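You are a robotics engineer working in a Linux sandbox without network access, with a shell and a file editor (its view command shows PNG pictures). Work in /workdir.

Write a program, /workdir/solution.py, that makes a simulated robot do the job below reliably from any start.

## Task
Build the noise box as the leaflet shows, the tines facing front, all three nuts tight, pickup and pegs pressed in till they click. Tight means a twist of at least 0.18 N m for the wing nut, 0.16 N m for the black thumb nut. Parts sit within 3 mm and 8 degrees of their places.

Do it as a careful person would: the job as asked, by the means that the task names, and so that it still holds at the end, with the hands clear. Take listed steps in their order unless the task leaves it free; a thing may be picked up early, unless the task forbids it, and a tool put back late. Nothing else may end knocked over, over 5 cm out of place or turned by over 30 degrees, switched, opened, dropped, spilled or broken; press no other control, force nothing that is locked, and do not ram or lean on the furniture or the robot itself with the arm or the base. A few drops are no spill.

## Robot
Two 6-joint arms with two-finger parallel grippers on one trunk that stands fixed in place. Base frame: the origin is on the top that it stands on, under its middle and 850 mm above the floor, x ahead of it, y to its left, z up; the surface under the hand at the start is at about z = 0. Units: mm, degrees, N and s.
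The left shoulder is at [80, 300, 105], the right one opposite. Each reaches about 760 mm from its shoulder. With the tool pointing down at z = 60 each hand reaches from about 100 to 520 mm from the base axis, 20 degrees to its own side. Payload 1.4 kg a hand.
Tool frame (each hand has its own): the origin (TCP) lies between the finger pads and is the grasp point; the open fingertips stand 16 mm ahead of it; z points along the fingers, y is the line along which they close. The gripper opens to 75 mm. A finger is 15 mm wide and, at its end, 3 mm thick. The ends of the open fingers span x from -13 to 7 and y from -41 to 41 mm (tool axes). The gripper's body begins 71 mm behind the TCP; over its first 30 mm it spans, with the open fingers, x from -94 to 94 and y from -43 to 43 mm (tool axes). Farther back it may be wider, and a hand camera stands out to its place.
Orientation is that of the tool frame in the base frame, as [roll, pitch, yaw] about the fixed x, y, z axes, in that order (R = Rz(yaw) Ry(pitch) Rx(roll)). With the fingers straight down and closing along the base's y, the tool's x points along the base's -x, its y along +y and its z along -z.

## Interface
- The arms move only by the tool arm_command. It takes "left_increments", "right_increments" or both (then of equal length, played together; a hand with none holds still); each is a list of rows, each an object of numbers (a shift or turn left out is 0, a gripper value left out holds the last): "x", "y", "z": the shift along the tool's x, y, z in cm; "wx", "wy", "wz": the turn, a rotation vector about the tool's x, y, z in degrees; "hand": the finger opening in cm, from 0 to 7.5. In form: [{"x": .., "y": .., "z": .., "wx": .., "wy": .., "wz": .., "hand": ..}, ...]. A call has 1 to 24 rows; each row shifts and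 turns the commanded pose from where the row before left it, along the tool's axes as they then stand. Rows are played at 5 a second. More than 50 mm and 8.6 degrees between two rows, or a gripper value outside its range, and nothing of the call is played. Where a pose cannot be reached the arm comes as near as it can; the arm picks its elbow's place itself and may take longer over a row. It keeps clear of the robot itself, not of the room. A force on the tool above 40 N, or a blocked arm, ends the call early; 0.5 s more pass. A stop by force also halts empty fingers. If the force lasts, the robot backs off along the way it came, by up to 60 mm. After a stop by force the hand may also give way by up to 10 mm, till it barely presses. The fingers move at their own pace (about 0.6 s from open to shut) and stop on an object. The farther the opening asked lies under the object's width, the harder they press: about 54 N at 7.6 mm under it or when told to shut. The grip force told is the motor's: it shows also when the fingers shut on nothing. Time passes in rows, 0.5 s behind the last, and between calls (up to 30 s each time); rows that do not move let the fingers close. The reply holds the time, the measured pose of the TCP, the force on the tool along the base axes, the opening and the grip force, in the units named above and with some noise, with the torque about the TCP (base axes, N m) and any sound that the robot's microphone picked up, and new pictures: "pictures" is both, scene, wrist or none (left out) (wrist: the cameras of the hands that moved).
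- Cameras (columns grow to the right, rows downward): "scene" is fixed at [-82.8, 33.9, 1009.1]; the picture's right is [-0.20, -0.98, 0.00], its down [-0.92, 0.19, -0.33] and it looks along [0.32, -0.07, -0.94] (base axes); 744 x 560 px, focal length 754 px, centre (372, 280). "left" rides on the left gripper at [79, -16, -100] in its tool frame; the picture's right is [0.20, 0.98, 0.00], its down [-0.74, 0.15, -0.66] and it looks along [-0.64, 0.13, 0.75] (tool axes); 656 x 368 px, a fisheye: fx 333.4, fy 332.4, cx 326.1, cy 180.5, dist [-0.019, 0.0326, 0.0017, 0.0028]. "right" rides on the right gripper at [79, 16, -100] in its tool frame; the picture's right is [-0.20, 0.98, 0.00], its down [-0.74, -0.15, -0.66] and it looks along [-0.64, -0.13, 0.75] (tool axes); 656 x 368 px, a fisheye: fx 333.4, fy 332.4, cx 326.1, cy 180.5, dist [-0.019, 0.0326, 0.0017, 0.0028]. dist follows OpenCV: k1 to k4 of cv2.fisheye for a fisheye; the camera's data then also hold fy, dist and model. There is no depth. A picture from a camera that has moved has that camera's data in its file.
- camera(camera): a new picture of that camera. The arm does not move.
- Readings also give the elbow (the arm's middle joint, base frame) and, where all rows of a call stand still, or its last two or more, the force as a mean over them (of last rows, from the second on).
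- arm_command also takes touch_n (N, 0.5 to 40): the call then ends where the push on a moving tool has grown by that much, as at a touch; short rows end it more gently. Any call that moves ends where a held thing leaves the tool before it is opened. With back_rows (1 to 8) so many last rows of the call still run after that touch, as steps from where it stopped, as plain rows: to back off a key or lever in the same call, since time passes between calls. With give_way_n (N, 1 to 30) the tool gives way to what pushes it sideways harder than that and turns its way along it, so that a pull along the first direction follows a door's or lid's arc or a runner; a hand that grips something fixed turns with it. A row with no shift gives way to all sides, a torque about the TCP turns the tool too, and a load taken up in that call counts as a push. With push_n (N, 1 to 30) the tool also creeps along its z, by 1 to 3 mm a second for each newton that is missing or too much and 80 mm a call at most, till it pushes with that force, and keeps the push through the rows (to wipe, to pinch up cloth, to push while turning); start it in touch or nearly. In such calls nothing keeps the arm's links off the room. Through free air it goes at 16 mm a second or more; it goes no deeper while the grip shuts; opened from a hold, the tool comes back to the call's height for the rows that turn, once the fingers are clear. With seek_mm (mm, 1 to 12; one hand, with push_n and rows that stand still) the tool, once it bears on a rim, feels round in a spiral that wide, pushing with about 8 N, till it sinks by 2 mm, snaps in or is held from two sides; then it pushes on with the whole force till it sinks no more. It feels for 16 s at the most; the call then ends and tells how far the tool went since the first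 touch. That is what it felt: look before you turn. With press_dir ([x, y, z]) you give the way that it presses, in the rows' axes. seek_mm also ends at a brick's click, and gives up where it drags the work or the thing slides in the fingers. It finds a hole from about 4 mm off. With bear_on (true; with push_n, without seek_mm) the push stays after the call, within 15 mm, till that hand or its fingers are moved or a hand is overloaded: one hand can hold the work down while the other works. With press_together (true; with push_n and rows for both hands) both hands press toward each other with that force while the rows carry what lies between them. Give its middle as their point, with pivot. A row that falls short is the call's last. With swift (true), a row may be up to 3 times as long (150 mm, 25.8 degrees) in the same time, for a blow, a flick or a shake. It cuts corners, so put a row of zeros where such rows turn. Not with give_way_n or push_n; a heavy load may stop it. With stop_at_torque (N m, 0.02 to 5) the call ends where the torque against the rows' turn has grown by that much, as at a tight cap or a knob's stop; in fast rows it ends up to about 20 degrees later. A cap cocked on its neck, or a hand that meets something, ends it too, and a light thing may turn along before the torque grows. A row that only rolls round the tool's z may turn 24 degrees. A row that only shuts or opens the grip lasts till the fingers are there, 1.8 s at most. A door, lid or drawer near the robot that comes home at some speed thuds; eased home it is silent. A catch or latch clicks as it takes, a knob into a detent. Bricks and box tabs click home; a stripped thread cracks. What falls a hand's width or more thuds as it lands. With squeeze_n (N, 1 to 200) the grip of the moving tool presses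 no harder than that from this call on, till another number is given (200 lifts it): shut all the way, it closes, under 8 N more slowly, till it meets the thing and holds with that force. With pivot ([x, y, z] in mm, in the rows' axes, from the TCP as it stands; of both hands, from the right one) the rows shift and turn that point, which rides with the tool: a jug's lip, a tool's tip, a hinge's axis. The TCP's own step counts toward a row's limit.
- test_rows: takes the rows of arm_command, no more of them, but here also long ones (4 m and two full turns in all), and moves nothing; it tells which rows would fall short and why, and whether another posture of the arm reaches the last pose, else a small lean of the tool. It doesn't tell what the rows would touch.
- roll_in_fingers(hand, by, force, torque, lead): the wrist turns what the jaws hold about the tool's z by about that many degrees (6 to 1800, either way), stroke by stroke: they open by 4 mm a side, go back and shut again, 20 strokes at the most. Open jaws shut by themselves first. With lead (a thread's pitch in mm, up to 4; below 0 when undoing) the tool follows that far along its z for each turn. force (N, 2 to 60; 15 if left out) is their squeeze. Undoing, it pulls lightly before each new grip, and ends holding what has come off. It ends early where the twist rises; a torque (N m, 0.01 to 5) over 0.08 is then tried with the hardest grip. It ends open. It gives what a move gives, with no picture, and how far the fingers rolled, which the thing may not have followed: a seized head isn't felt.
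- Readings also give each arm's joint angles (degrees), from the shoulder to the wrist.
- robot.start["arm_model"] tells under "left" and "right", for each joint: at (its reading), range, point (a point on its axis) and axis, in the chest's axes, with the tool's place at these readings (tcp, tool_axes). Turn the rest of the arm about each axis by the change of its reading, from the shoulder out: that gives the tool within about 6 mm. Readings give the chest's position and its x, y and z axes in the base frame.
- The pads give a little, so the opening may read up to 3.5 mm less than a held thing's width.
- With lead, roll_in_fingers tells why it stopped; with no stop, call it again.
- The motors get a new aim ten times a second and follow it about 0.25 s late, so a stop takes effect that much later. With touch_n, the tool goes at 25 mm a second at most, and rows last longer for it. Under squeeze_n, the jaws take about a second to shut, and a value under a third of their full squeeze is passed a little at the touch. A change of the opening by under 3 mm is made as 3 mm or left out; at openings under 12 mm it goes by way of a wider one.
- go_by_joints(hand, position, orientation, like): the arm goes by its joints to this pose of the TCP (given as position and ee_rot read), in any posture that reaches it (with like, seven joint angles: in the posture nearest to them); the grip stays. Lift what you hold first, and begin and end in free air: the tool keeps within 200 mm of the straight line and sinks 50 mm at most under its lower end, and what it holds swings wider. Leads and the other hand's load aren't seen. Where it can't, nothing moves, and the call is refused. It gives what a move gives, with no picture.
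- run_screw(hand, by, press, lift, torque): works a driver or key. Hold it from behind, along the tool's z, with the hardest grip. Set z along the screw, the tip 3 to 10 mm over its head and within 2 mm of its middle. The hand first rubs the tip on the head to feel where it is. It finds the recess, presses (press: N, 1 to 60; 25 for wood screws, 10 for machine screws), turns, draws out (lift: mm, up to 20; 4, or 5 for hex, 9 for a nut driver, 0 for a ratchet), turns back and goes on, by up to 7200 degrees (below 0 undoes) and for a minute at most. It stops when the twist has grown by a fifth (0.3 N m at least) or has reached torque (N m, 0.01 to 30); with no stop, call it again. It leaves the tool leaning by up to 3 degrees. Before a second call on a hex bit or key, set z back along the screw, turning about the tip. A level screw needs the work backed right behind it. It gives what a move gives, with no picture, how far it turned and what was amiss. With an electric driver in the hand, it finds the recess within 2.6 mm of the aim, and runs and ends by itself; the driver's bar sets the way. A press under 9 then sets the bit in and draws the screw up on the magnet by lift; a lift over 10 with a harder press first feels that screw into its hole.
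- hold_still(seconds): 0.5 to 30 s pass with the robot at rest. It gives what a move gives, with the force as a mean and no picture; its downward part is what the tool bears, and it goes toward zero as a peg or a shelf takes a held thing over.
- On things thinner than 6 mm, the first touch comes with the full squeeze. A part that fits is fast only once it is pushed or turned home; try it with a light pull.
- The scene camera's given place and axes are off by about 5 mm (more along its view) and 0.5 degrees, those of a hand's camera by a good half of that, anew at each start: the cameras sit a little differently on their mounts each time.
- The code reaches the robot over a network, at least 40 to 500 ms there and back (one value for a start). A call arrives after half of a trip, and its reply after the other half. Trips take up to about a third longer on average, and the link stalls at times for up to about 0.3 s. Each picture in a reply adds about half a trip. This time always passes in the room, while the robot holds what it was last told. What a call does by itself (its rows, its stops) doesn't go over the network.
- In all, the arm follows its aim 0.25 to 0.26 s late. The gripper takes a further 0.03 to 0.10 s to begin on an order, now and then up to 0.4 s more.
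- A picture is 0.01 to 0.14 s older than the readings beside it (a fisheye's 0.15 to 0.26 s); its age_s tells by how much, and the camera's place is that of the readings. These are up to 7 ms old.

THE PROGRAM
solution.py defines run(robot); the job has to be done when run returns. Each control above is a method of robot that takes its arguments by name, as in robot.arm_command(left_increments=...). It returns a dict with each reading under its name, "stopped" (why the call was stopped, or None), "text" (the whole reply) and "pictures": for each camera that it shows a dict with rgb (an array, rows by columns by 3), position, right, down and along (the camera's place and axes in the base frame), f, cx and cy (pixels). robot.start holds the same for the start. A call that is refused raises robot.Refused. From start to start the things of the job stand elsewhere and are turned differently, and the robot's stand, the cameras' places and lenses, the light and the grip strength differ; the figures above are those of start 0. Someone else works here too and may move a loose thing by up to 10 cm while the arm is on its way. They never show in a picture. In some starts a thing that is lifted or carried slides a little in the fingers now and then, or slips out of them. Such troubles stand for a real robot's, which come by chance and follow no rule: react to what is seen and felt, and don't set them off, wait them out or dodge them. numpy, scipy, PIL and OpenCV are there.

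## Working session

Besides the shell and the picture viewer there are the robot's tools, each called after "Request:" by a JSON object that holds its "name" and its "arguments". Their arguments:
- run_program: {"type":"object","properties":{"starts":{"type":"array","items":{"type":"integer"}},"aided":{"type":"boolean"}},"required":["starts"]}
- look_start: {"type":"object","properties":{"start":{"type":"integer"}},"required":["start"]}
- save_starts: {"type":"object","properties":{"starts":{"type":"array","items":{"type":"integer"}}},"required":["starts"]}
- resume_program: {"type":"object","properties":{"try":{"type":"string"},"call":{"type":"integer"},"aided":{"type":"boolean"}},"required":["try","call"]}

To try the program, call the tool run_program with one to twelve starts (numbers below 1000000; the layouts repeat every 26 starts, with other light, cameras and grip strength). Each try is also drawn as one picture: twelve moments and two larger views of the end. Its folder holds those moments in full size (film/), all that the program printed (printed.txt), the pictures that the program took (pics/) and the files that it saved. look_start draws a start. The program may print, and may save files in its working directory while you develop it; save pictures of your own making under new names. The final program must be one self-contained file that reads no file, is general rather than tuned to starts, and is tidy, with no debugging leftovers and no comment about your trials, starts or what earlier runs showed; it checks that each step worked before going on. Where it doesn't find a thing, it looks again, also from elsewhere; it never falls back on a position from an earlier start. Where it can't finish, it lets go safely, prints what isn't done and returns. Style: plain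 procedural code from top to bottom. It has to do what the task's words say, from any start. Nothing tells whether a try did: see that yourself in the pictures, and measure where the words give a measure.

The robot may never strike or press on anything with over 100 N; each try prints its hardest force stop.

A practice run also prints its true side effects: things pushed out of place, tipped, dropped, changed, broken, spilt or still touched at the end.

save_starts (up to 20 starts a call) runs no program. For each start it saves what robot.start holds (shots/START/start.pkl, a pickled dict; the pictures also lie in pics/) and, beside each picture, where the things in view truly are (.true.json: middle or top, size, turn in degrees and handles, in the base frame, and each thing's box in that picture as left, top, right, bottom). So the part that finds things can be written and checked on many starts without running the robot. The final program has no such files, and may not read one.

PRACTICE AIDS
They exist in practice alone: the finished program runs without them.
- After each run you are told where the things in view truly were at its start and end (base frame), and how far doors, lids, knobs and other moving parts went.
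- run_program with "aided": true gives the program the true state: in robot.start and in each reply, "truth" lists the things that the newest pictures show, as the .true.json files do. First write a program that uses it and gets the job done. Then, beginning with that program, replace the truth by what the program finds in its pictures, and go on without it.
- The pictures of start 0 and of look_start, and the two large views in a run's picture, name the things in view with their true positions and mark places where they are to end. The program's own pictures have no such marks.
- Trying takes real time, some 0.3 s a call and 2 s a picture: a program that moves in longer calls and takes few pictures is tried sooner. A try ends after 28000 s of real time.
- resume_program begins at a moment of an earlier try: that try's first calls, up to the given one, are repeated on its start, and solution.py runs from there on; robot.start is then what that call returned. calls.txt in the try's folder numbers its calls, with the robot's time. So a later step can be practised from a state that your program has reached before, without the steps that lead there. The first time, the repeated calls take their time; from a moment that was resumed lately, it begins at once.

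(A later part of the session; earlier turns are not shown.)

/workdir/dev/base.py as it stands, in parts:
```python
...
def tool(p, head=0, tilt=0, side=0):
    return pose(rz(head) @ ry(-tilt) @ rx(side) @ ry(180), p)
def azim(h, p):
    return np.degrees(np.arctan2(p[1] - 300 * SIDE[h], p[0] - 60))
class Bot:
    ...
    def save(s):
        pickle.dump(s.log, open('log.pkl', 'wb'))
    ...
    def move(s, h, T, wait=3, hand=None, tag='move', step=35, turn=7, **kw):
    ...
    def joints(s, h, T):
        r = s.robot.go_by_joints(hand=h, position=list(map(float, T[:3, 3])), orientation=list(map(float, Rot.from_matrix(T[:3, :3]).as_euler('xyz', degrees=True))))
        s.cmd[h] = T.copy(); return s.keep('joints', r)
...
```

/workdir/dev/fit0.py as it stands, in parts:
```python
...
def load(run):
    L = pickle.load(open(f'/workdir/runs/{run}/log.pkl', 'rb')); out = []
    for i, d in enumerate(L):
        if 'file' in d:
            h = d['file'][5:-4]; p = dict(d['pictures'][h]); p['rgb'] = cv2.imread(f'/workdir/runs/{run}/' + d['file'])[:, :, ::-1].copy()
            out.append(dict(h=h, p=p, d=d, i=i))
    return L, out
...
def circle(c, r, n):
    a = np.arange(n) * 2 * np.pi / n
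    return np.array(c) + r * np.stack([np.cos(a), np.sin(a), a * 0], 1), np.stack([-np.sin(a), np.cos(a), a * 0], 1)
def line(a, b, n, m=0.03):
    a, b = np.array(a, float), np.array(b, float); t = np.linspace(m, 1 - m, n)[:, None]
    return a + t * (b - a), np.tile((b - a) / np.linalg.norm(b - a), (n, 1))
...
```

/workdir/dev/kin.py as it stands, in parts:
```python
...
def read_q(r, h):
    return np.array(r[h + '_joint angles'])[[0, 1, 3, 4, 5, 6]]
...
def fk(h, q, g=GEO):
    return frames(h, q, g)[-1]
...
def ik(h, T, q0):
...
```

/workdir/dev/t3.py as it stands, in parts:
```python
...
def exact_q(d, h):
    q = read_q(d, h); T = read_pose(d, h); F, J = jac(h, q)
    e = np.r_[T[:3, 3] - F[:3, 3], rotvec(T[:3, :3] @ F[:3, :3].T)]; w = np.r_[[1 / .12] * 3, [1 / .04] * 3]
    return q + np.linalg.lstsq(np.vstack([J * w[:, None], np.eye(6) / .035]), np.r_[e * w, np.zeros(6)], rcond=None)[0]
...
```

View /workdir/v/a.png

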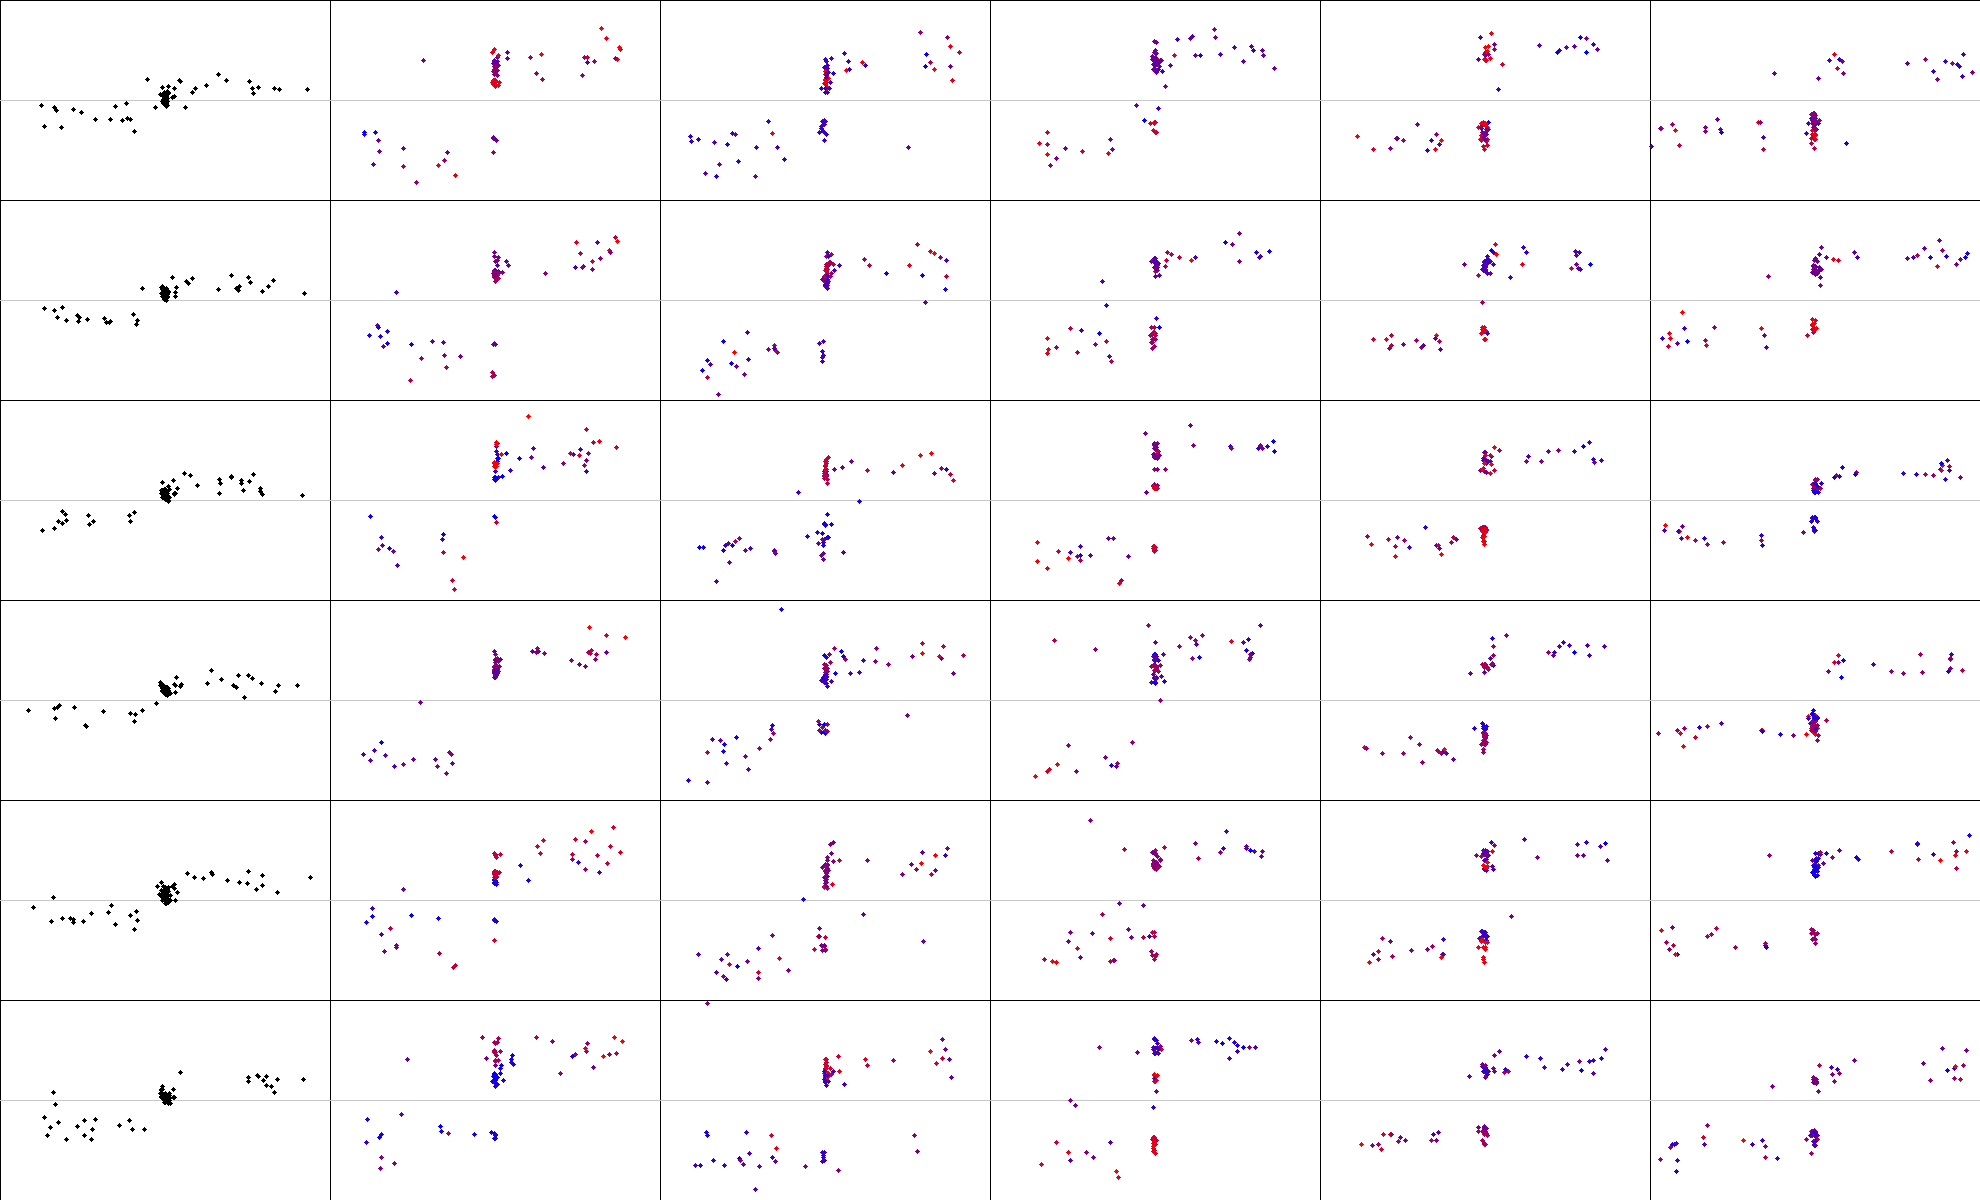

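```bash
cd /workdir; cat > solution.py <<'EOF'
import sys; sys.path.insert(0, '/workdir/dev')
from base import *
def run(robot):
    b = Bot(robot); h = 'left'
    b.joints(h, tool((360, 290, 165), 0, 12)); p = (300, 30, 130); T = tool(p, azim(h, p), 0); b.move(h, T, wait=8)
    q0 = ik(h, T, read_q(b.r, h))
    for j in range(6):
        a = 0.5 if j == 0 else 1
        for x in np.r_[np.arange(0, 3, .12), np.arange(3, -3, -.12), np.arange(-3, 0.01, .12)] * a:
            q = q0.copy(); q[j] += x
            b.move(h, fk(h, q), wait=2, tag=f'stair{j}')
    b.save()
EOF
```

```text
(no output)
```

Request:
{"name": "run_program", "arguments": {"starts": [5], "aided": true}}

```text
start 5: the program ran to its end; ended at 804 s after 608 calls; force stops 0; side effects: none; picture: runs/008_start5/film.png
truly, at the start (base frame, mm): noise box body middle [260.0, -25.0, 55.0], turned -90.0 degrees; walnut bridge middle [389.0, -339.0, 5.0], turned -77.0 degrees; tine comb middle [426.0, 91.0, 5.0], turned -65.0 degrees; long black sleeve middle [357.0, -197.0, 15.0], turned -126.0 degrees; large bell middle [162.0, -258.0, 12.0], turned -89.0 degrees; short white sleeve middle [394.0, -202.0, 11.0], turned -96.0 degrees; small bell middle [501.0, -238.0, 10.0], turned -74.0 degrees; wing nut middle [391.0, -5.0, 9.0], turned -30.0 degrees; wing nut middle [430.0, -99.0, 9.0], turned 39.0 degrees; orange pickup middle [430.0, -155.0, 11.0], turned -92.0 degrees; black thumb nut middle [280.0, -258.0, 5.0], turned -59.0 degrees; short spring peg middle [231.0, 157.0, 36.0], turned -79.0 degrees; long spring peg middle [266.0, 209.0, 50.0], turned -79.0 degrees; red tone peg middle [179.0, 192.0, 35.0], turned -79.0 degrees; yellow tone peg middle [274.0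, 166.0, 43.0], turned -79.0 degrees; green tone peg middle [188.0, 149.0, 51.0], turned -79.0 degrees
truly, at the end (base frame, mm): noise box body middle [260.0, -25.0, 55.0], turned -90.0 degrees; walnut bridge middle [389.0, -339.0, 5.0], turned -77.0 degrees; tine comb middle [426.0, 91.0, 5.0], turned -65.0 degrees; long black sleeve middle [357.0, -197.0, 15.0], turned -126.0 degrees; large bell middle [162.0, -258.0, 12.0], turned -89.0 degrees; short white sleeve middle [394.0, -202.0, 11.0], turned -96.0 degrees; small bell middle [501.0, -238.0, 10.0], turned -74.0 degrees; wing nut middle [391.0, -5.0, 9.0], turned -30.0 degrees; wing nut middle [430.0, -99.0, 9.0], turned 39.0 degrees; orange pickup middle [430.0, -155.0, 11.0], turned -92.0 degrees; black thumb nut middle [280.0, -258.0, 5.0], turned -59.0 degrees; short spring peg middle [231.0, 157.0, 36.0], turned -79.0 degrees; long spring peg middle [266.0, 209.0, 50.0], turned -79.0 degrees; red tone peg middle [179.0, 192.0, 35.0], turned -79.0 degrees; yellow tone peg middle [274.0, 166.0, 43.0], turned -79.0 degrees; green tone peg middle [188.0, 149.0, 51.0], turned -79.0 degrees
```

```bash
cd /workdir/dev; cat > t10.py <<'EOF'
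from fit0 import *
exec(open('t3.py').read().split('out = {}')[0])
L = pickle.load(open(f'/workdir/runs/008_start5/log.pkl', 'rb')); h = 'left'
im = np.full((1000, 1500, 3), 255, np.uint8)
for j in range(6):
    D = [d for d in L if d['tag'] == f'stair{j}']; q = np.array([exact_q(d, h) for d in D]); qc = np.array([ik(h, d['cmd'][h], q[0]) for d in D])
    tau = np.array([np.degrees(jac(h, a)[1][:3].T) @ np.array(d[h + '_mean force']) / 1000 + jac(h, a)[1][3:].T @ np.array(d[h + '_wrist_torque']) for a, d in zip(q, D)])
    e = qc - q; print(j, 'k', np.degrees(np.polyfit(e[:, j], tau[:, j], 1)[0]), 'others moved', np.ptp(q, axis=0), 'tau range', tau.min(0), tau.max(0))
    ox, oy = j % 3 * 500 + 250, j // 3 * 500 + 250; s = 150 if j == 0 else 75
    cv2.line(im, (ox - 240, oy + 240), (ox + 240, oy - 240), (200, 200, 200))
    P = np.c_[ox + s * (qc[:, j] - qc[0, j]), oy - s * (q[:, j] - qc[0, j])].astype(np.int32); cv2.polylines(im, [P], False, (0, 0, 255))
    for u in P: cv2.circle(im, tuple(u.tolist()), 2, (0, 0, 0), -1)
cv2.imwrite('../v/a.png', im)
EOF
python3 t10.py
```

```text
0 k -11.757934404113064 others moved [2.35 0.67 1.11 0.6  0.13 0.49] tau range [-0.21 -0.14 -0.05 -0.06 -0.15 -0.05] [0.27 0.43 0.92 0.67 0.14 0.07]
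1 k 4.045132762069233 others moved [0.56 3.83 0.9  0.49 0.12 0.16] tau range [-0.3  -0.25 -0.89 -0.85 -0.06 -0.04] [0.15 0.33 0.77 0.62 0.12 0.06]
2 k -21.497129311145702 others moved [0.2  1.12 3.42 0.35 0.21 0.12] tau range [-0.17 -0.49 -0.51 -0.32 -0.07 -0.06] [0.16 0.52 0.97 0.69 0.09 0.08]
3 k -5.495156179048676 others moved [0.2  0.31 0.81 3.45 0.12 0.11] tau range [-0.16 -0.39 -0.55 -0.31 -0.1  -0.06] [0.2  0.28 0.56 0.44 0.14 0.05]
4 k -0.9833305974938408 others moved [0.32 0.2  0.19 0.66 3.8  0.12] tau range [-0.18 -0.33 -0.5  -0.39 -0.08 -0.08] [0.17 0.24 0.54 0.38 0.11 0.05]
5 k -1.4890087917176478 others moved [0.22 0.2  0.36 0.35 0.49 4.49] tau range [-0.23 -0.17 -0.1  -0.11 -0.1  -0.09] [0.21 0.25 0.4  0.26 0.09 0.06]
```

View /workdir/v/a.png

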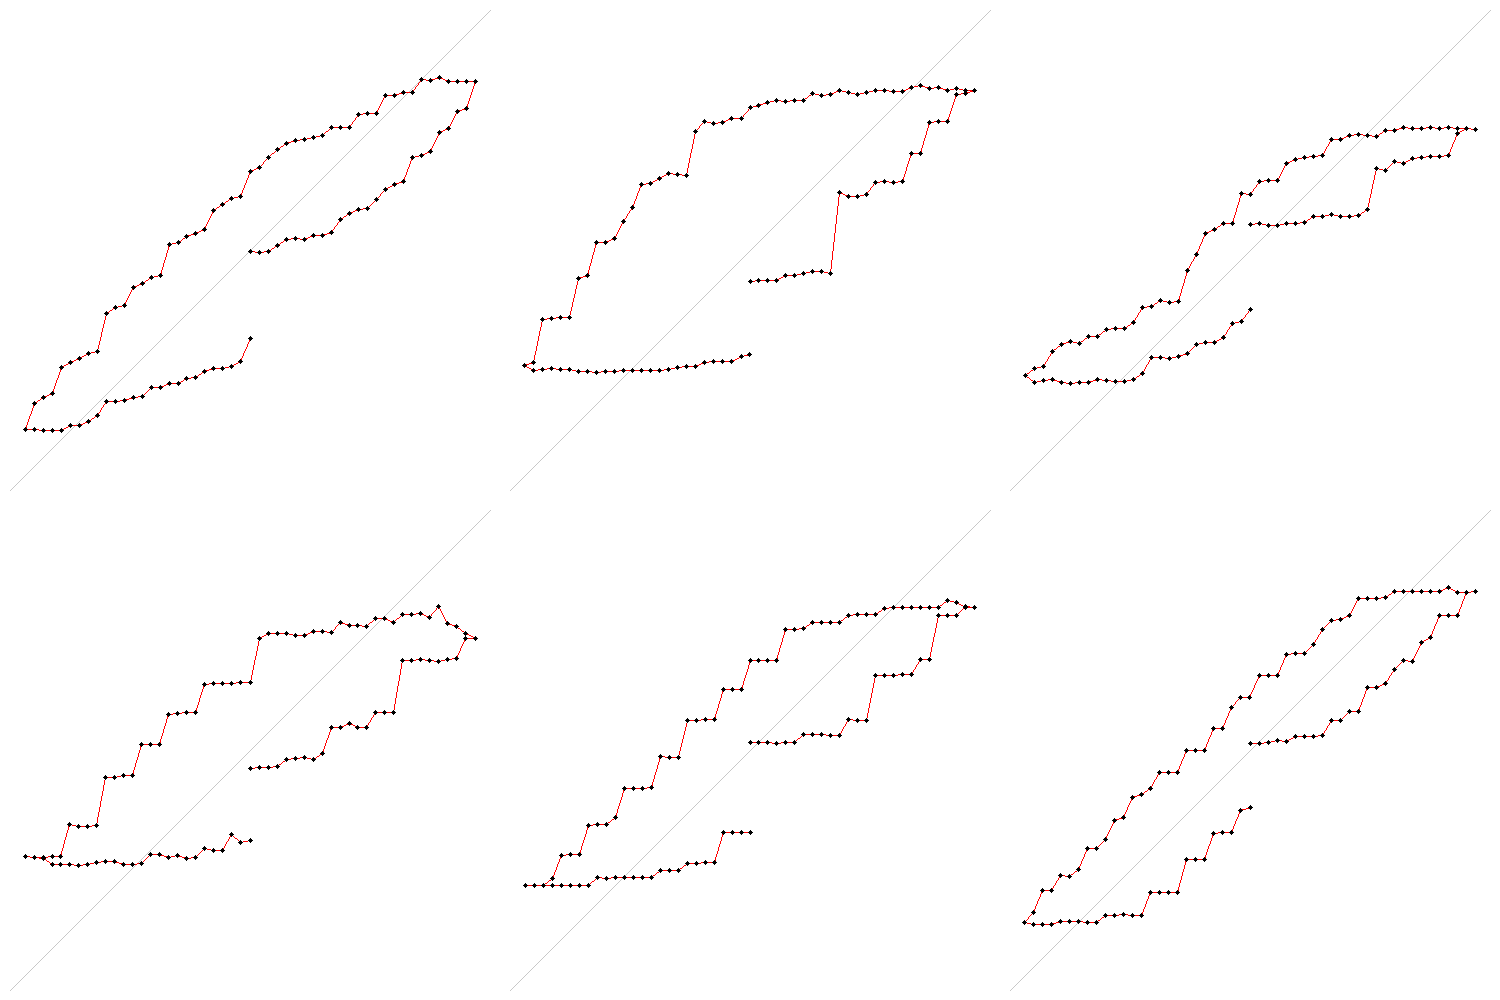

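```bash
cd /workdir; ls; ls dev runs; cat dev/kin.py; cat dev/base.py; cat dev/cam.py; cat dev/sheet.py
```

```text
dev
pics
runs
shots
solution.py
start0
v
dev:
E.pkl
__pycache__
allF.pkl
base.py
cam.py
fit0.py
g.pkl
kin.py
sheet.py
t1.py
t10.py
t2.py
t3.py
t4.py
t5.py
t6.py
t7.py
t8.py
t9.py

runs:
003_start9
004_start0
005_start0
006_start0
007_start0
007_start11
007_start5
007_start7
008_start5
import numpy as np
from scipy.spatial.transform import Rotation as Rot
SIDE = {'left': 1.0, 'right': -1.0}
def rx(a):
    c, s = np.cos(np.radians(a)), np.sin(np.radians(a)); return np.array([[1, 0, 0], [0, c, -s], [0, s, c]])
def ry(a):
    c, s = np.cos(np.radians(a)), np.sin(np.radians(a)); return np.array([[c, 0, s], [0, 1, 0], [-s, 0, c]])
def rz(a):
    c, s = np.cos(np.radians(a)), np.sin(np.radians(a)); return np.array([[c, -s, 0], [s, c, 0], [0, 0, 1]])
def pose(R=np.eye(3), p=(0, 0, 0)):
    T = np.eye(4); T[:3, :3] = R; T[:3, 3] = p; return T
def inv(T):
    return pose(T[:3, :3].T, -T[:3, :3].T @ T[:3, 3])
def rotvec(R):
    return Rot.from_matrix(R).as_rotvec(degrees=True)
def from_rotvec(v):
    return Rot.from_rotvec(v, degrees=True).as_matrix()
def read_pose(r, h):
    return pose(Rot.from_euler('xyz', r[h + '_ee_rot'], degrees=True).as_matrix(), r[h + '_position'])
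def read_q(r, h):
    return np.array(r[h + '_joint angles'])[[0, 1, 3, 4, 5, 6]]
GEO = np.array([20., 105., 264., 245., 60., 74., 44., 166.2, 60., 300.])
def frames(h, q, g=GEO):
    s = SIDE[h]
    T0 = pose(rz(-s * q[0]), (g[8], g[9] * s, 0))
    T1 = T0 @ pose(ry(q[1]), (g[0], 0, g[1]))
    T2 = T1 @ pose(ry(q[2] - 90), (0, 0, g[2]))
    T3 = T2 @ pose(ry(q[3] - 90), (g[3], 0, g[4]))
    T4 = T3 @ pose(rx(s * (q[4] - 90)), (0, 0, -g[5]))
    T5 = T4 @ pose(rz(s * q[5]))
    return [T0, T1, T2, T3, T4, T5, T5 @ pose(ry(180), (-g[6], 0, -g[7]))]
def fk(h, q, g=GEO):
    return frames(h, q, g)[-1]
AXES = {h: [(2, -s), (1, 1), (1, 1), (1, 1), (0, s), (2, s)] for h, s in SIDE.items()}
def jac(h, q):
    F = frames(h, q); J = np.zeros((6, 6))
    for i, (k, s) in enumerate(AXES[h]):
        a = F[i][:3, k] * s
        J[:3, i] = np.radians(np.cross(a, F[6][:3, 3] - F[i][:3, 3])); J[3:, i] = a
    return F[6], J
LO = np.array([-148, -88, 2, -88, 2, -118.]); HI = np.array([173, 118, 175, 88, 178, 118.])
def ik(h, T, q0):
    q = np.array(q0, float)
    for _ in range(40):
        F, J = jac(h, q)
        e = np.r_[T[:3, 3] - F[:3, 3], rotvec(T[:3, :3] @ F[:3, :3].T)]
        if np.abs(e).max() < 1e-3:
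            return q
        d = np.linalg.solve(J.T @ J + 1e-4 * np.eye(6), J.T @ e)
        q = q + d * min(1, 20 / np.abs(d).max())
    return None
import sys, pickle, numpy as np
from kin import *
np.set_printoptions(precision=2, suppress=True, linewidth=200)
def tool(p, head=0, tilt=0, side=0):
    return pose(rz(head) @ ry(-tilt) @ rx(side) @ ry(180), p)
def azim(h, p):
    return np.degrees(np.arctan2(p[1] - 300 * SIDE[h], p[0] - 60))
class Bot:
    def __init__(s, robot):
        s.robot = robot; s.r = robot.start; s.log = []
        s.cmd = {h: read_pose(s.r, h) for h in SIDE}
        s.keep('start', s.r)
    def keep(s, tag, r):
        s.r = r
        d = {k: v for k, v in r.items() if k != 'pictures'}
        d['pictures'] = {c: {k: v for k, v in p.items() if k != 'rgb'} for c, p in (r.get('pictures') or {}).items()}
        d['tag'] = tag; d['cmd'] = {h: T.copy() for h, T in s.cmd.items()}
        s.log.append(d); return r
    def save(s):
        pickle.dump(s.log, open('log.pkl', 'wb'))
    def rows(s, h, T, step=35, turn=7):
        A = s.cmd[h]; v = rotvec(A[:3, :3].T @ T[:3, :3]); d = T[:3, 3] - A[:3, 3]
        n = int(max(1, np.ceil(np.linalg.norm(d) / step), np.ceil(np.linalg.norm(v) / turn)))
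        out = []; P = A
        for i in range(1, n + 1):
            Q = pose(A[:3, :3] @ from_rotvec(v * i / n), A[:3, 3] + d * i / n)
            D = inv(P) @ Q; w = rotvec(D[:3, :3]); P = Q
            out.append(dict(zip(('x', 'y', 'z', 'wx', 'wy', 'wz'), map(float, np.r_[D[:3, 3] / 10, w]))))
        return out
    def move(s, h, T, wait=3, hand=None, tag='move', step=35, turn=7, **kw):
        rows = s.rows(h, T, step, turn) + [{'x': 0}] * wait
        if hand is not None: rows[0] = dict(rows[0], hand=hand / 10)
        s.cmd[h] = T.copy()
        while rows:
            part, rows = rows[:24], rows[24:]
            k = dict(kw)
            if rows: k.pop('pictures', None)
            r = s.keep(tag, s.robot.arm_command(**{h + '_increments': part}, **k))
            if r['stopped'] or 'out of reach' in r['text']:
                print('STOPPED', r['stopped'], [l for l in r['text'].split('\n') if 'reach' in l]); s.short = True; break
        return r
    def joints(s, h, T):
        r = s.robot.go_by_joints(hand=h, position=list(map(float, T[:3, 3])), orientation=list(map(float, Rot.from_matrix(T[:3, :3]).as_euler('xyz', degrees=True))))
        s.cmd[h] = T.copy(); return s.keep('joints', r)
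    def pic(s, c, tag='pic'):
        r = s.robot.camera(camera=c)
        m = dict(s.r); m.update(r); s.keep(tag, m)
        s.n = getattr(s, 'n', 0) + 1
        import cv2; name = f'p{s.n:03d}_{c}.png'; cv2.imwrite(name, r['pictures'][c]['rgb'][:, :, ::-1]); s.log[-1]['file'] = name
        return r['pictures'][c]
    def err(s, h):
        q = read_q(s.r, h); qc = ik(h, s.cmd[h], q)
        return None if qc is None else q - qc

    def can(s, h, T):
        A = s.cmd[h]; D = inv(A) @ T
        q = ik(h, T, read_q(s.r, h))
        if q is None or (q < LO + 2).any() or (q > HI - 2).any(): return False
        r = s.robot.test_rows(**{h + '_increments': [dict(zip(('x', 'y', 'z', 'wx', 'wy', 'wz'), map(float, np.r_[D[:3, 3] / 10, rotvec(D[:3, :3])])))]})
        s.why = r['text']
        return 'fall short' not in r['text']
import numpy as np, cv2
from kin import *
def cam_pose(p):
    U, _, V = np.linalg.svd(np.array([p['right'], p['down'], p['along']], float).T)
    return pose(U @ V, p['position'])
def pix(p, X):
    X = np.asarray(X, float)
    if 'dist' not in p:
        z = np.maximum(X[..., 2], 1e-3)
        return np.stack([p['cx'] + p['f'] * X[..., 0] / z, p['cy'] + p['f'] * X[..., 1] / z], -1)
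    r = np.hypot(X[..., 0], X[..., 1]) + 1e-9
    t = np.arctan2(r, X[..., 2]); k = p['dist']; t2 = np.minimum(t * t, 2.5)
    d = t * (1 + t2 * (k[0] + t2 * (k[1] + t2 * (k[2] + t2 * k[3])))) / r
    return np.stack([p['cx'] + p['f'] * d * X[..., 0], p['cy'] + p['fy'] * d * X[..., 1]], -1)
def ray(p, uv):
    uv = np.asarray(uv, float)
    x = (uv[..., 0] - p['cx']) / p['f']; y = (uv[..., 1] - p['cy']) / p.get('fy', p['f'])
    if 'dist' not in p:
        d = np.stack([x, y, np.ones_like(x)], -1); return d / np.linalg.norm(d, axis=-1, keepdims=True)
    d = np.hypot(x, y) + 1e-9; t = d.copy(); k = p['dist']
    for _ in range(8):
        t2 = t * t; t = d / (1 + t2 * (k[0] + t2 * (k[1] + t2 * (k[2] + t2 * k[3]))))
    return np.stack([np.sin(t) * x / d, np.sin(t) * y / d, np.cos(t)], -1)
def app(T, X):
    return np.asarray(X, float) @ T[:3, :3].T + T[:3, 3]
def rectify(p, rgb, CtoO, u0, u1, v0, v1, z, s):
    U, V = np.meshgrid(np.arange(u0, u1, 1 / s), np.arange(v1, v0, -1 / s))
    uv = pix(p, app(CtoO, np.stack([U, V, U * 0 + z], -1))).astype(np.float32)
    return cv2.remap(rgb, uv[..., 0], uv[..., 1], cv2.INTER_CUBIC)
import sys, cv2, numpy as np
def sheet(files, cols=3, out='/workdir/v/a.png', scale=1, crop=None, rot=False):
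    ims = []
    for f in files:
        im = cv2.imread(f) if isinstance(f, str) else f
        if crop: im = im[crop[1]:crop[3], crop[0]:crop[2]]
        if rot: im = im[::-1, ::-1]
        im = cv2.resize(im, None, fx=scale, fy=scale, interpolation=cv2.INTER_CUBIC if scale >= 1 else cv2.INTER_AREA)
        if isinstance(f, str): cv2.putText(im, f.split('/')[-1][:-4], (3, 14), 0, .5, (0, 255, 255), 1)
        ims.append(im)
    H = max(i.shape[0] for i in ims); W = max(i.shape[1] for i in ims)
    ims = [np.pad(i, ((0, H - i.shape[0]), (0, W - i.shape[1]), (0, 0))) for i in ims]
    while len(ims) % cols: ims.append(ims[0] * 0)
    cv2.imwrite(out, np.vstack([np.hstack(ims[i:i + cols]) for i in range(0, len(ims), cols)]))
if __name__ == '__main__':
    sheet(sys.argv[3:], int(sys.argv[1]), scale=float(sys.argv[2]))
```

```bash
cd /workdir; cat dev/fit0.py; sed -n 1,80p dev/t3.py; cat solution.py
```

```text
from cam import *
import pickle
np.set_printoptions(precision=2, suppress=True, linewidth=200)
def load(run):
    L = pickle.load(open(f'/workdir/runs/{run}/log.pkl', 'rb')); out = []
    for i, d in enumerate(L):
        if 'file' in d:
            h = d['file'][5:-4]; p = dict(d['pictures'][h]); p['rgb'] = cv2.imread(f'/workdir/runs/{run}/' + d['file'])[:, :, ::-1].copy()
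            out.append(dict(h=h, p=p, d=d, i=i))
    return L, out
def twist(x):
    return pose(from_rotvec(x[3:6]), x[:3])
def circle(c, r, n):
    a = np.arange(n) * 2 * np.pi / n
    return np.array(c) + r * np.stack([np.cos(a), np.sin(a), a * 0], 1), np.stack([-np.sin(a), np.cos(a), a * 0], 1)
def line(a, b, n, m=0.03):
    a, b = np.array(a, float), np.array(b, float); t = np.linspace(m, 1 - m, n)[:, None]
    return a + t * (b - a), np.tile((b - a) / np.linalg.norm(b - a), (n, 1))
G0 = dict(slab=14., ring=5.7, ring2=6.7, rec=17.2, ru=14., rv=-30., sv=54., s0=-108., s1=-74., s2=-40., s3=-6., s4=52., s5=100., a0=-98., a1=-38., av=-12., pu=86., pv=-28., sr=2.85, W=130., H=80.)
def box_edges(eye, g):
    # z = 0 is the top; inside lies to the left of the tangent seen from above
    out = []
    W, H = g['W'], g['H']
    C = [(-W, -H), (W, -H), (W, H), (-W, H)]
    for i in range(4):
        a, b = np.array(C[i]), np.array(C[(i + 1) % 4]); n = np.array([b[1] - a[1], a[0] - b[0]])
        z = -g['slab'] if n @ (eye[:2] - a) > 0 else 0
        out.append((*line([*a, z], [*b, z], 60 if i % 2 == 0 else 38), 0))
    for i in range(6):
        out.append((*circle((g[f's{i}'], g['sv'], 0), g['ring'] if i < 4 else g['ring2'], 14), 1))
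    out.append((*circle((g['ru'], g['rv'], 0), g['rec'], 40), 2))
    for u, v, z in ((g['a0'], g['av'], 18), (g['a1'], g['av'], 18), (g['pu'], g['pv'], 64)):
        d = np.array([u, v]) - eye[:2]; d /= np.linalg.norm(d); n = np.array([d[1], -d[0]]) * g['sr']
        out.append((*line([u + n[0], v + n[1], 2], [u + n[0], v + n[1], z], z // 3), 3)); out.append((*line([u - n[0], v - n[1], z], [u - n[0], v - n[1], 2], z // 3), 3))
    return np.vstack([o[0] for o in out]), np.vstack([o[1] for o in out]), np.concatenate([np.full(len(o[0]), o[2]) for o in out])
def prep(p):
    if 'f32' not in p: p['f32'] = cv2.GaussianBlur(p['rgb'].astype(np.float32), (0, 0), 0.6)
    return p['f32']
def search(p, uv, n, kind, reach):
    st = 0.5 if reach <= 8 else 1.0
    s = np.arange(-reach - 3, reach + 3.01, st); t = np.stack([-n[:, 1], n[:, 0]], 1)
    prof = 0
    for o in (-1, 0, 1):
        xy = (uv[:, None] + s[None, :, None] * n[:, None] + o * t[:, None]).astype(np.float32)
        prof = prof + cv2.remap(prep(p), xy[..., 0], xy[..., 1], cv2.INTER_LINEAR, borderMode=cv2.BORDER_REPLICATE) / 3
    R, Gc, B = prof[..., 0], prof[..., 1], prof[..., 2]; Y = prof.mean(-1)
    sat = (R - B) / (R + B + 10)
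    k = int(1 / st); m = int(2.5 / st)
    def dif(a): return np.roll(a, -k, 1) - np.roll(a, k, 1)
    ins = lambda a: np.roll(a, m, 1); outs = lambda a: np.roll(a, -m, 1)
    wood = np.clip((sat - 0.05) / 0.06, 0, 1) * np.clip((Y - 55) / 25, 0, 1) * np.clip((Gc / (R + 1) - 0.72) / 0.08, 0, 1)
    mag = np.linalg.norm(dif(prof), axis=-1)
    sc = np.select([kind[:, None] == 0, kind[:, None] == 1, kind[:, None] == 2],
                   [mag * ins(wood) * (1 - 0.9 * outs(wood)), dif(B) * outs(wood) * (ins(sat) > outs(sat) + .04), mag * (dif(Y) > 0) * outs(wood) * (ins(sat) > 0.1)], dif(R - B) * outs(wood))
    e = int(3 / st); sc[:, :e] = 0; sc[:, -e:] = 0
    i = np.argmax(sc * np.exp(-0.5 * (s / reach) ** 2), 1).clip(2, len(s) - 3); r = np.arange(len(i)); best = sc[r, i]
    raw = np.select([kind[:, None] == 1, kind[:, None] == 3], [dif(B), dif(R - B)], mag)
    for _ in range(2):
        i = (i + np.argmax(np.stack([raw[r, i - 1], raw[r, i], raw[r, i + 1]], 1), 1) - 1).clip(2, len(s) - 3)
    a, b, c = raw[r, i - 1], raw[r, i], raw[r, i + 1]
    off = s[i] + st * np.clip(0.5 * (a - c) / np.minimum(a - 2 * b + c, -1e-3), -1, 1)
    return off, best
def measure(p, X, g, reach):
    P, D, kind = box_edges(inv(X)[:3, 3], g)
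    Pc = app(X, P); uv = pix(p, Pc); t = pix(p, app(X, P + 0.2 * D)) - uv; t /= np.linalg.norm(t, axis=1, keepdims=True)
    n = np.stack([-t[:, 1], t[:, 0]], 1)
    ok = (Pc[:, 2] > 10) & (uv[:, 0] > 3) & (uv[:, 1] > 3) & (uv[:, 0] < p['rgb'].shape[1] - 4) & (uv[:, 1] < p['rgb'].shape[0] - 4)
    if 'mask' in p: ok[ok] &= ~p['mask'][uv[ok, 1].astype(int), uv[ok, 0].astype(int)]
    if reach > 12: ok &= kind % 2 == 0
    idx = np.nonzero(ok)[0]
    off, best = search(p, uv[idx], n[idx], kind[idx], reach)
    good = best > 9; idx = idx[good]
    return idx, P[idx], n[idx], uv[idx] + n[idx] * off[good, None], kind[idx]
def fit(p, X, g=G0, reaches=(45, 35, 25, 16, 10, 6, 4, 3, 3), sig=(15, 15, 15, 5, 5, 5)):
    x = np.zeros(6); W0 = np.diag(1 / np.array(sig, float) ** 2); c = pose(p=(0, 0, 150)); f = lambda x: c @ twist(x) @ inv(c) @ X
    for reach in reaches:
        idx, P, n, tg, kind = measure(p, f(x), g, reach)
        if len(P) < 10: return None
        for it in range(4):
            res = lambda x: ((pix(p, app(f(x), P)) - tg) * n).sum(1)
            r = res(x); J = np.stack([(res(x + e * 1e-3) - r) / 1e-3 for e in np.eye(6)], 1)
            sc = max(reach / (3 + 2 * it), 0.4); w = 1 / (1 + (r / sc) ** 2) ** 2 / sc ** 2
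            Hs = J.T @ (J * w[:, None]) + W0
            x = x - np.linalg.solve(Hs, J.T @ (w * r) + W0 @ x)
    r = res(x)
    return dict(X=f(x), n=int((abs(r) < 1).sum()), rms=np.sqrt(np.mean(r[abs(r) < 1] ** 2)), idx=idx, nrm=n, tg=tg, r=r, kind=kind, cov=np.linalg.inv(Hs))
def draw(p, F, g=G0, k=2):
    im = cv2.resize(p['rgb'][:, :, ::-1], None, fx=k, fy=k, interpolation=cv2.INTER_CUBIC)
    for u in pix(p, app(F['X'], box_edges(inv(F['X'])[:3, 3], g)[0])): cv2.circle(im, tuple(np.round((u + .5) * k - .5).astype(int).tolist()), 1, (255, 0, 0), -1)
    for u, r in zip(F['tg'], F['r']): cv2.circle(im, tuple(np.round((u + .5) * k - .5).astype(int).tolist()), 1, (0, 255, 0) if abs(r) < 1 else (0, 0, 255), -1)
    return im
from fit0 import *
from scipy.optimize import least_squares
allF = pickle.load(open('allF.pkl', 'rb'))
def exact_q(d, h):
    q = read_q(d, h); T = read_pose(d, h); F, J = jac(h, q)
    e = np.r_[T[:3, 3] - F[:3, 3], rotvec(T[:3, :3] @ F[:3, :3].T)]; w = np.r_[[1 / .12] * 3, [1 / .04] * 3]
    return q + np.linalg.lstsq(np.vstack([J * w[:, None], np.eye(6) / .035]), np.r_[e * w, np.zeros(6)], rcond=None)[0]
MOUNT = {h: pose(Rot.from_matrix([[0.2029 * s, -0.7385, -0.643], [0.9792, 0.1531 * s, 0.1332 * s], [0, -0.6567, 0.7542]]).as_matrix(), (78.8, -16.25 * s, -100.5)) for h, s in SIDE.items()}
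def grav(h, q):
    F = frames(h, q); tau = np.zeros(6)
    M = [(1, 1.3, (0, 0, 132)), (2, 1.0, (122, 0, 50)), (3, .45, (10, 0, -50)), (4, .4, (0, 0, -15)), (5, .7, (-10, 0, -90))]
    for i, (k, s) in enumerate(AXES[h]):
        for l, m, c in M:
            if l >= i: tau[i] += s * F[i][:3, k] @ np.cross(app(F[l], c) - F[i][:3, 3], [0, 0, -9.81 * m]) / 1000
    return tau
out = {}
for run in allF:
    L = pickle.load(open(f'/workdir/runs/{run}/log.pkl', 'rb')); t = L[0]['truth'][0]
    for h in SIDE:
        E = [e for e in allF[run] if e['h'] == h and e['F'] and e['F']['n'] > 150 and e['F']['rms'] < .3]
        B = pose(rz(t['yaw']), t['centre'][:2] + [32])
        for e in E:
            d = L[e['i']]; e['q'] = exact_q(d, h); e['qc'] = ik(h, d['cmd'][h], e['q']); e['tag'] = d['tag']
            e['qt'] = ik(h, B @ inv(e['F']['X']) @ inv(MOUNT[h]), e['q']); e['g'] = grav(h, e['q']); e['t'] = d['time_s']
        out[run, h] = E
pickle.dump(out, open('E.pkl', 'wb'))
W = 330; im = np.full((8 * 200, 6 * W, 3), 255, np.uint8)
for r, (k, E) in enumerate(out.items()):
    for j in range(6):
        cv2.rectangle(im, (j * W, r * 200), (j * W + W, r * 200 + 200), (0, 0, 0)); cv2.line(im, (j * W, r * 200 + 100), (j * W + W, r * 200 + 100), (200, 200, 200))
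        x = np.array([e['g'][j] if j else e['q'][0] for e in E]); y = np.array([e['qt'][j] - e['q'][j] for e in E]); s = np.array([e['qc'][j] - e['q'][j] for e in E])
        cv2.putText(im, f'{k[0][4:]} {k[1]} j{j} x {x.min():.2f}..{x.max():.2f}', (j * W + 3, r * 200 + 12), 0, .4, (0, 0, 0))
        for a, b_, c in zip(x, y, s): cv2.circle(im, (int(j * W + 10 + (a - x.min()) / np.ptp(x) * (W - 20)), int(r * 200 + 100 - b_ * 33)), 3, (0, 0, 255) if c > 0 else (255, 0, 0), -1)
cv2.imwrite('../v/a.png', im)
import sys; sys.path.insert(0, '/workdir/dev')
from base import *
def run(robot):
    b = Bot(robot); h = 'left'
    b.joints(h, tool((360, 290, 165), 0, 12)); p = (300, 30, 130); T = tool(p, azim(h, p), 0); b.move(h, T, wait=8)
    q0 = ik(h, T, read_q(b.r, h))
    for j in range(6):
        a = 0.5 if j == 0 else 1
        for x in np.r_[np.arange(0, 3, .12), np.arange(3, -3, -.12), np.arange(-3, 0.01, .12)] * a:
            q = q0.copy(); q[j] += x
            b.move(h, fk(h, q), wait=2, tag=f'stair{j}')
    b.save()
```

```bash
cd /workdir; ls start0/pics runs/006_start0; python3 dev/sheet.py 3 0.8 runs/006_start0/p0{01,02,03,04,05,06,07,08,09,10,11,12}_*.png
```

```text
runs/006_start0:
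calls.txt
film
film.png
log.pkl
p001_left.png
p002_left.png
p003_left.png
p004_left.png
p005_left.png
p006_left.png
p007_left.png
p008_left.png
p009_left.png
p010_left.png
p011_left.png
p012_left.png
p013_left.png
p014_right.png
p015_right.png
p016_right.png
p017_right.png
p018_right.png
p019_right.png
p020_right.png
p021_right.png
p022_right.png
p023_right.png
p024_right.png
p025_right.png
pics
printed.txt
solution.py

start0/pics:
000_left.json
000_left.png
000_right.json
000_right.png
000_scene.json
000_scene.png
```

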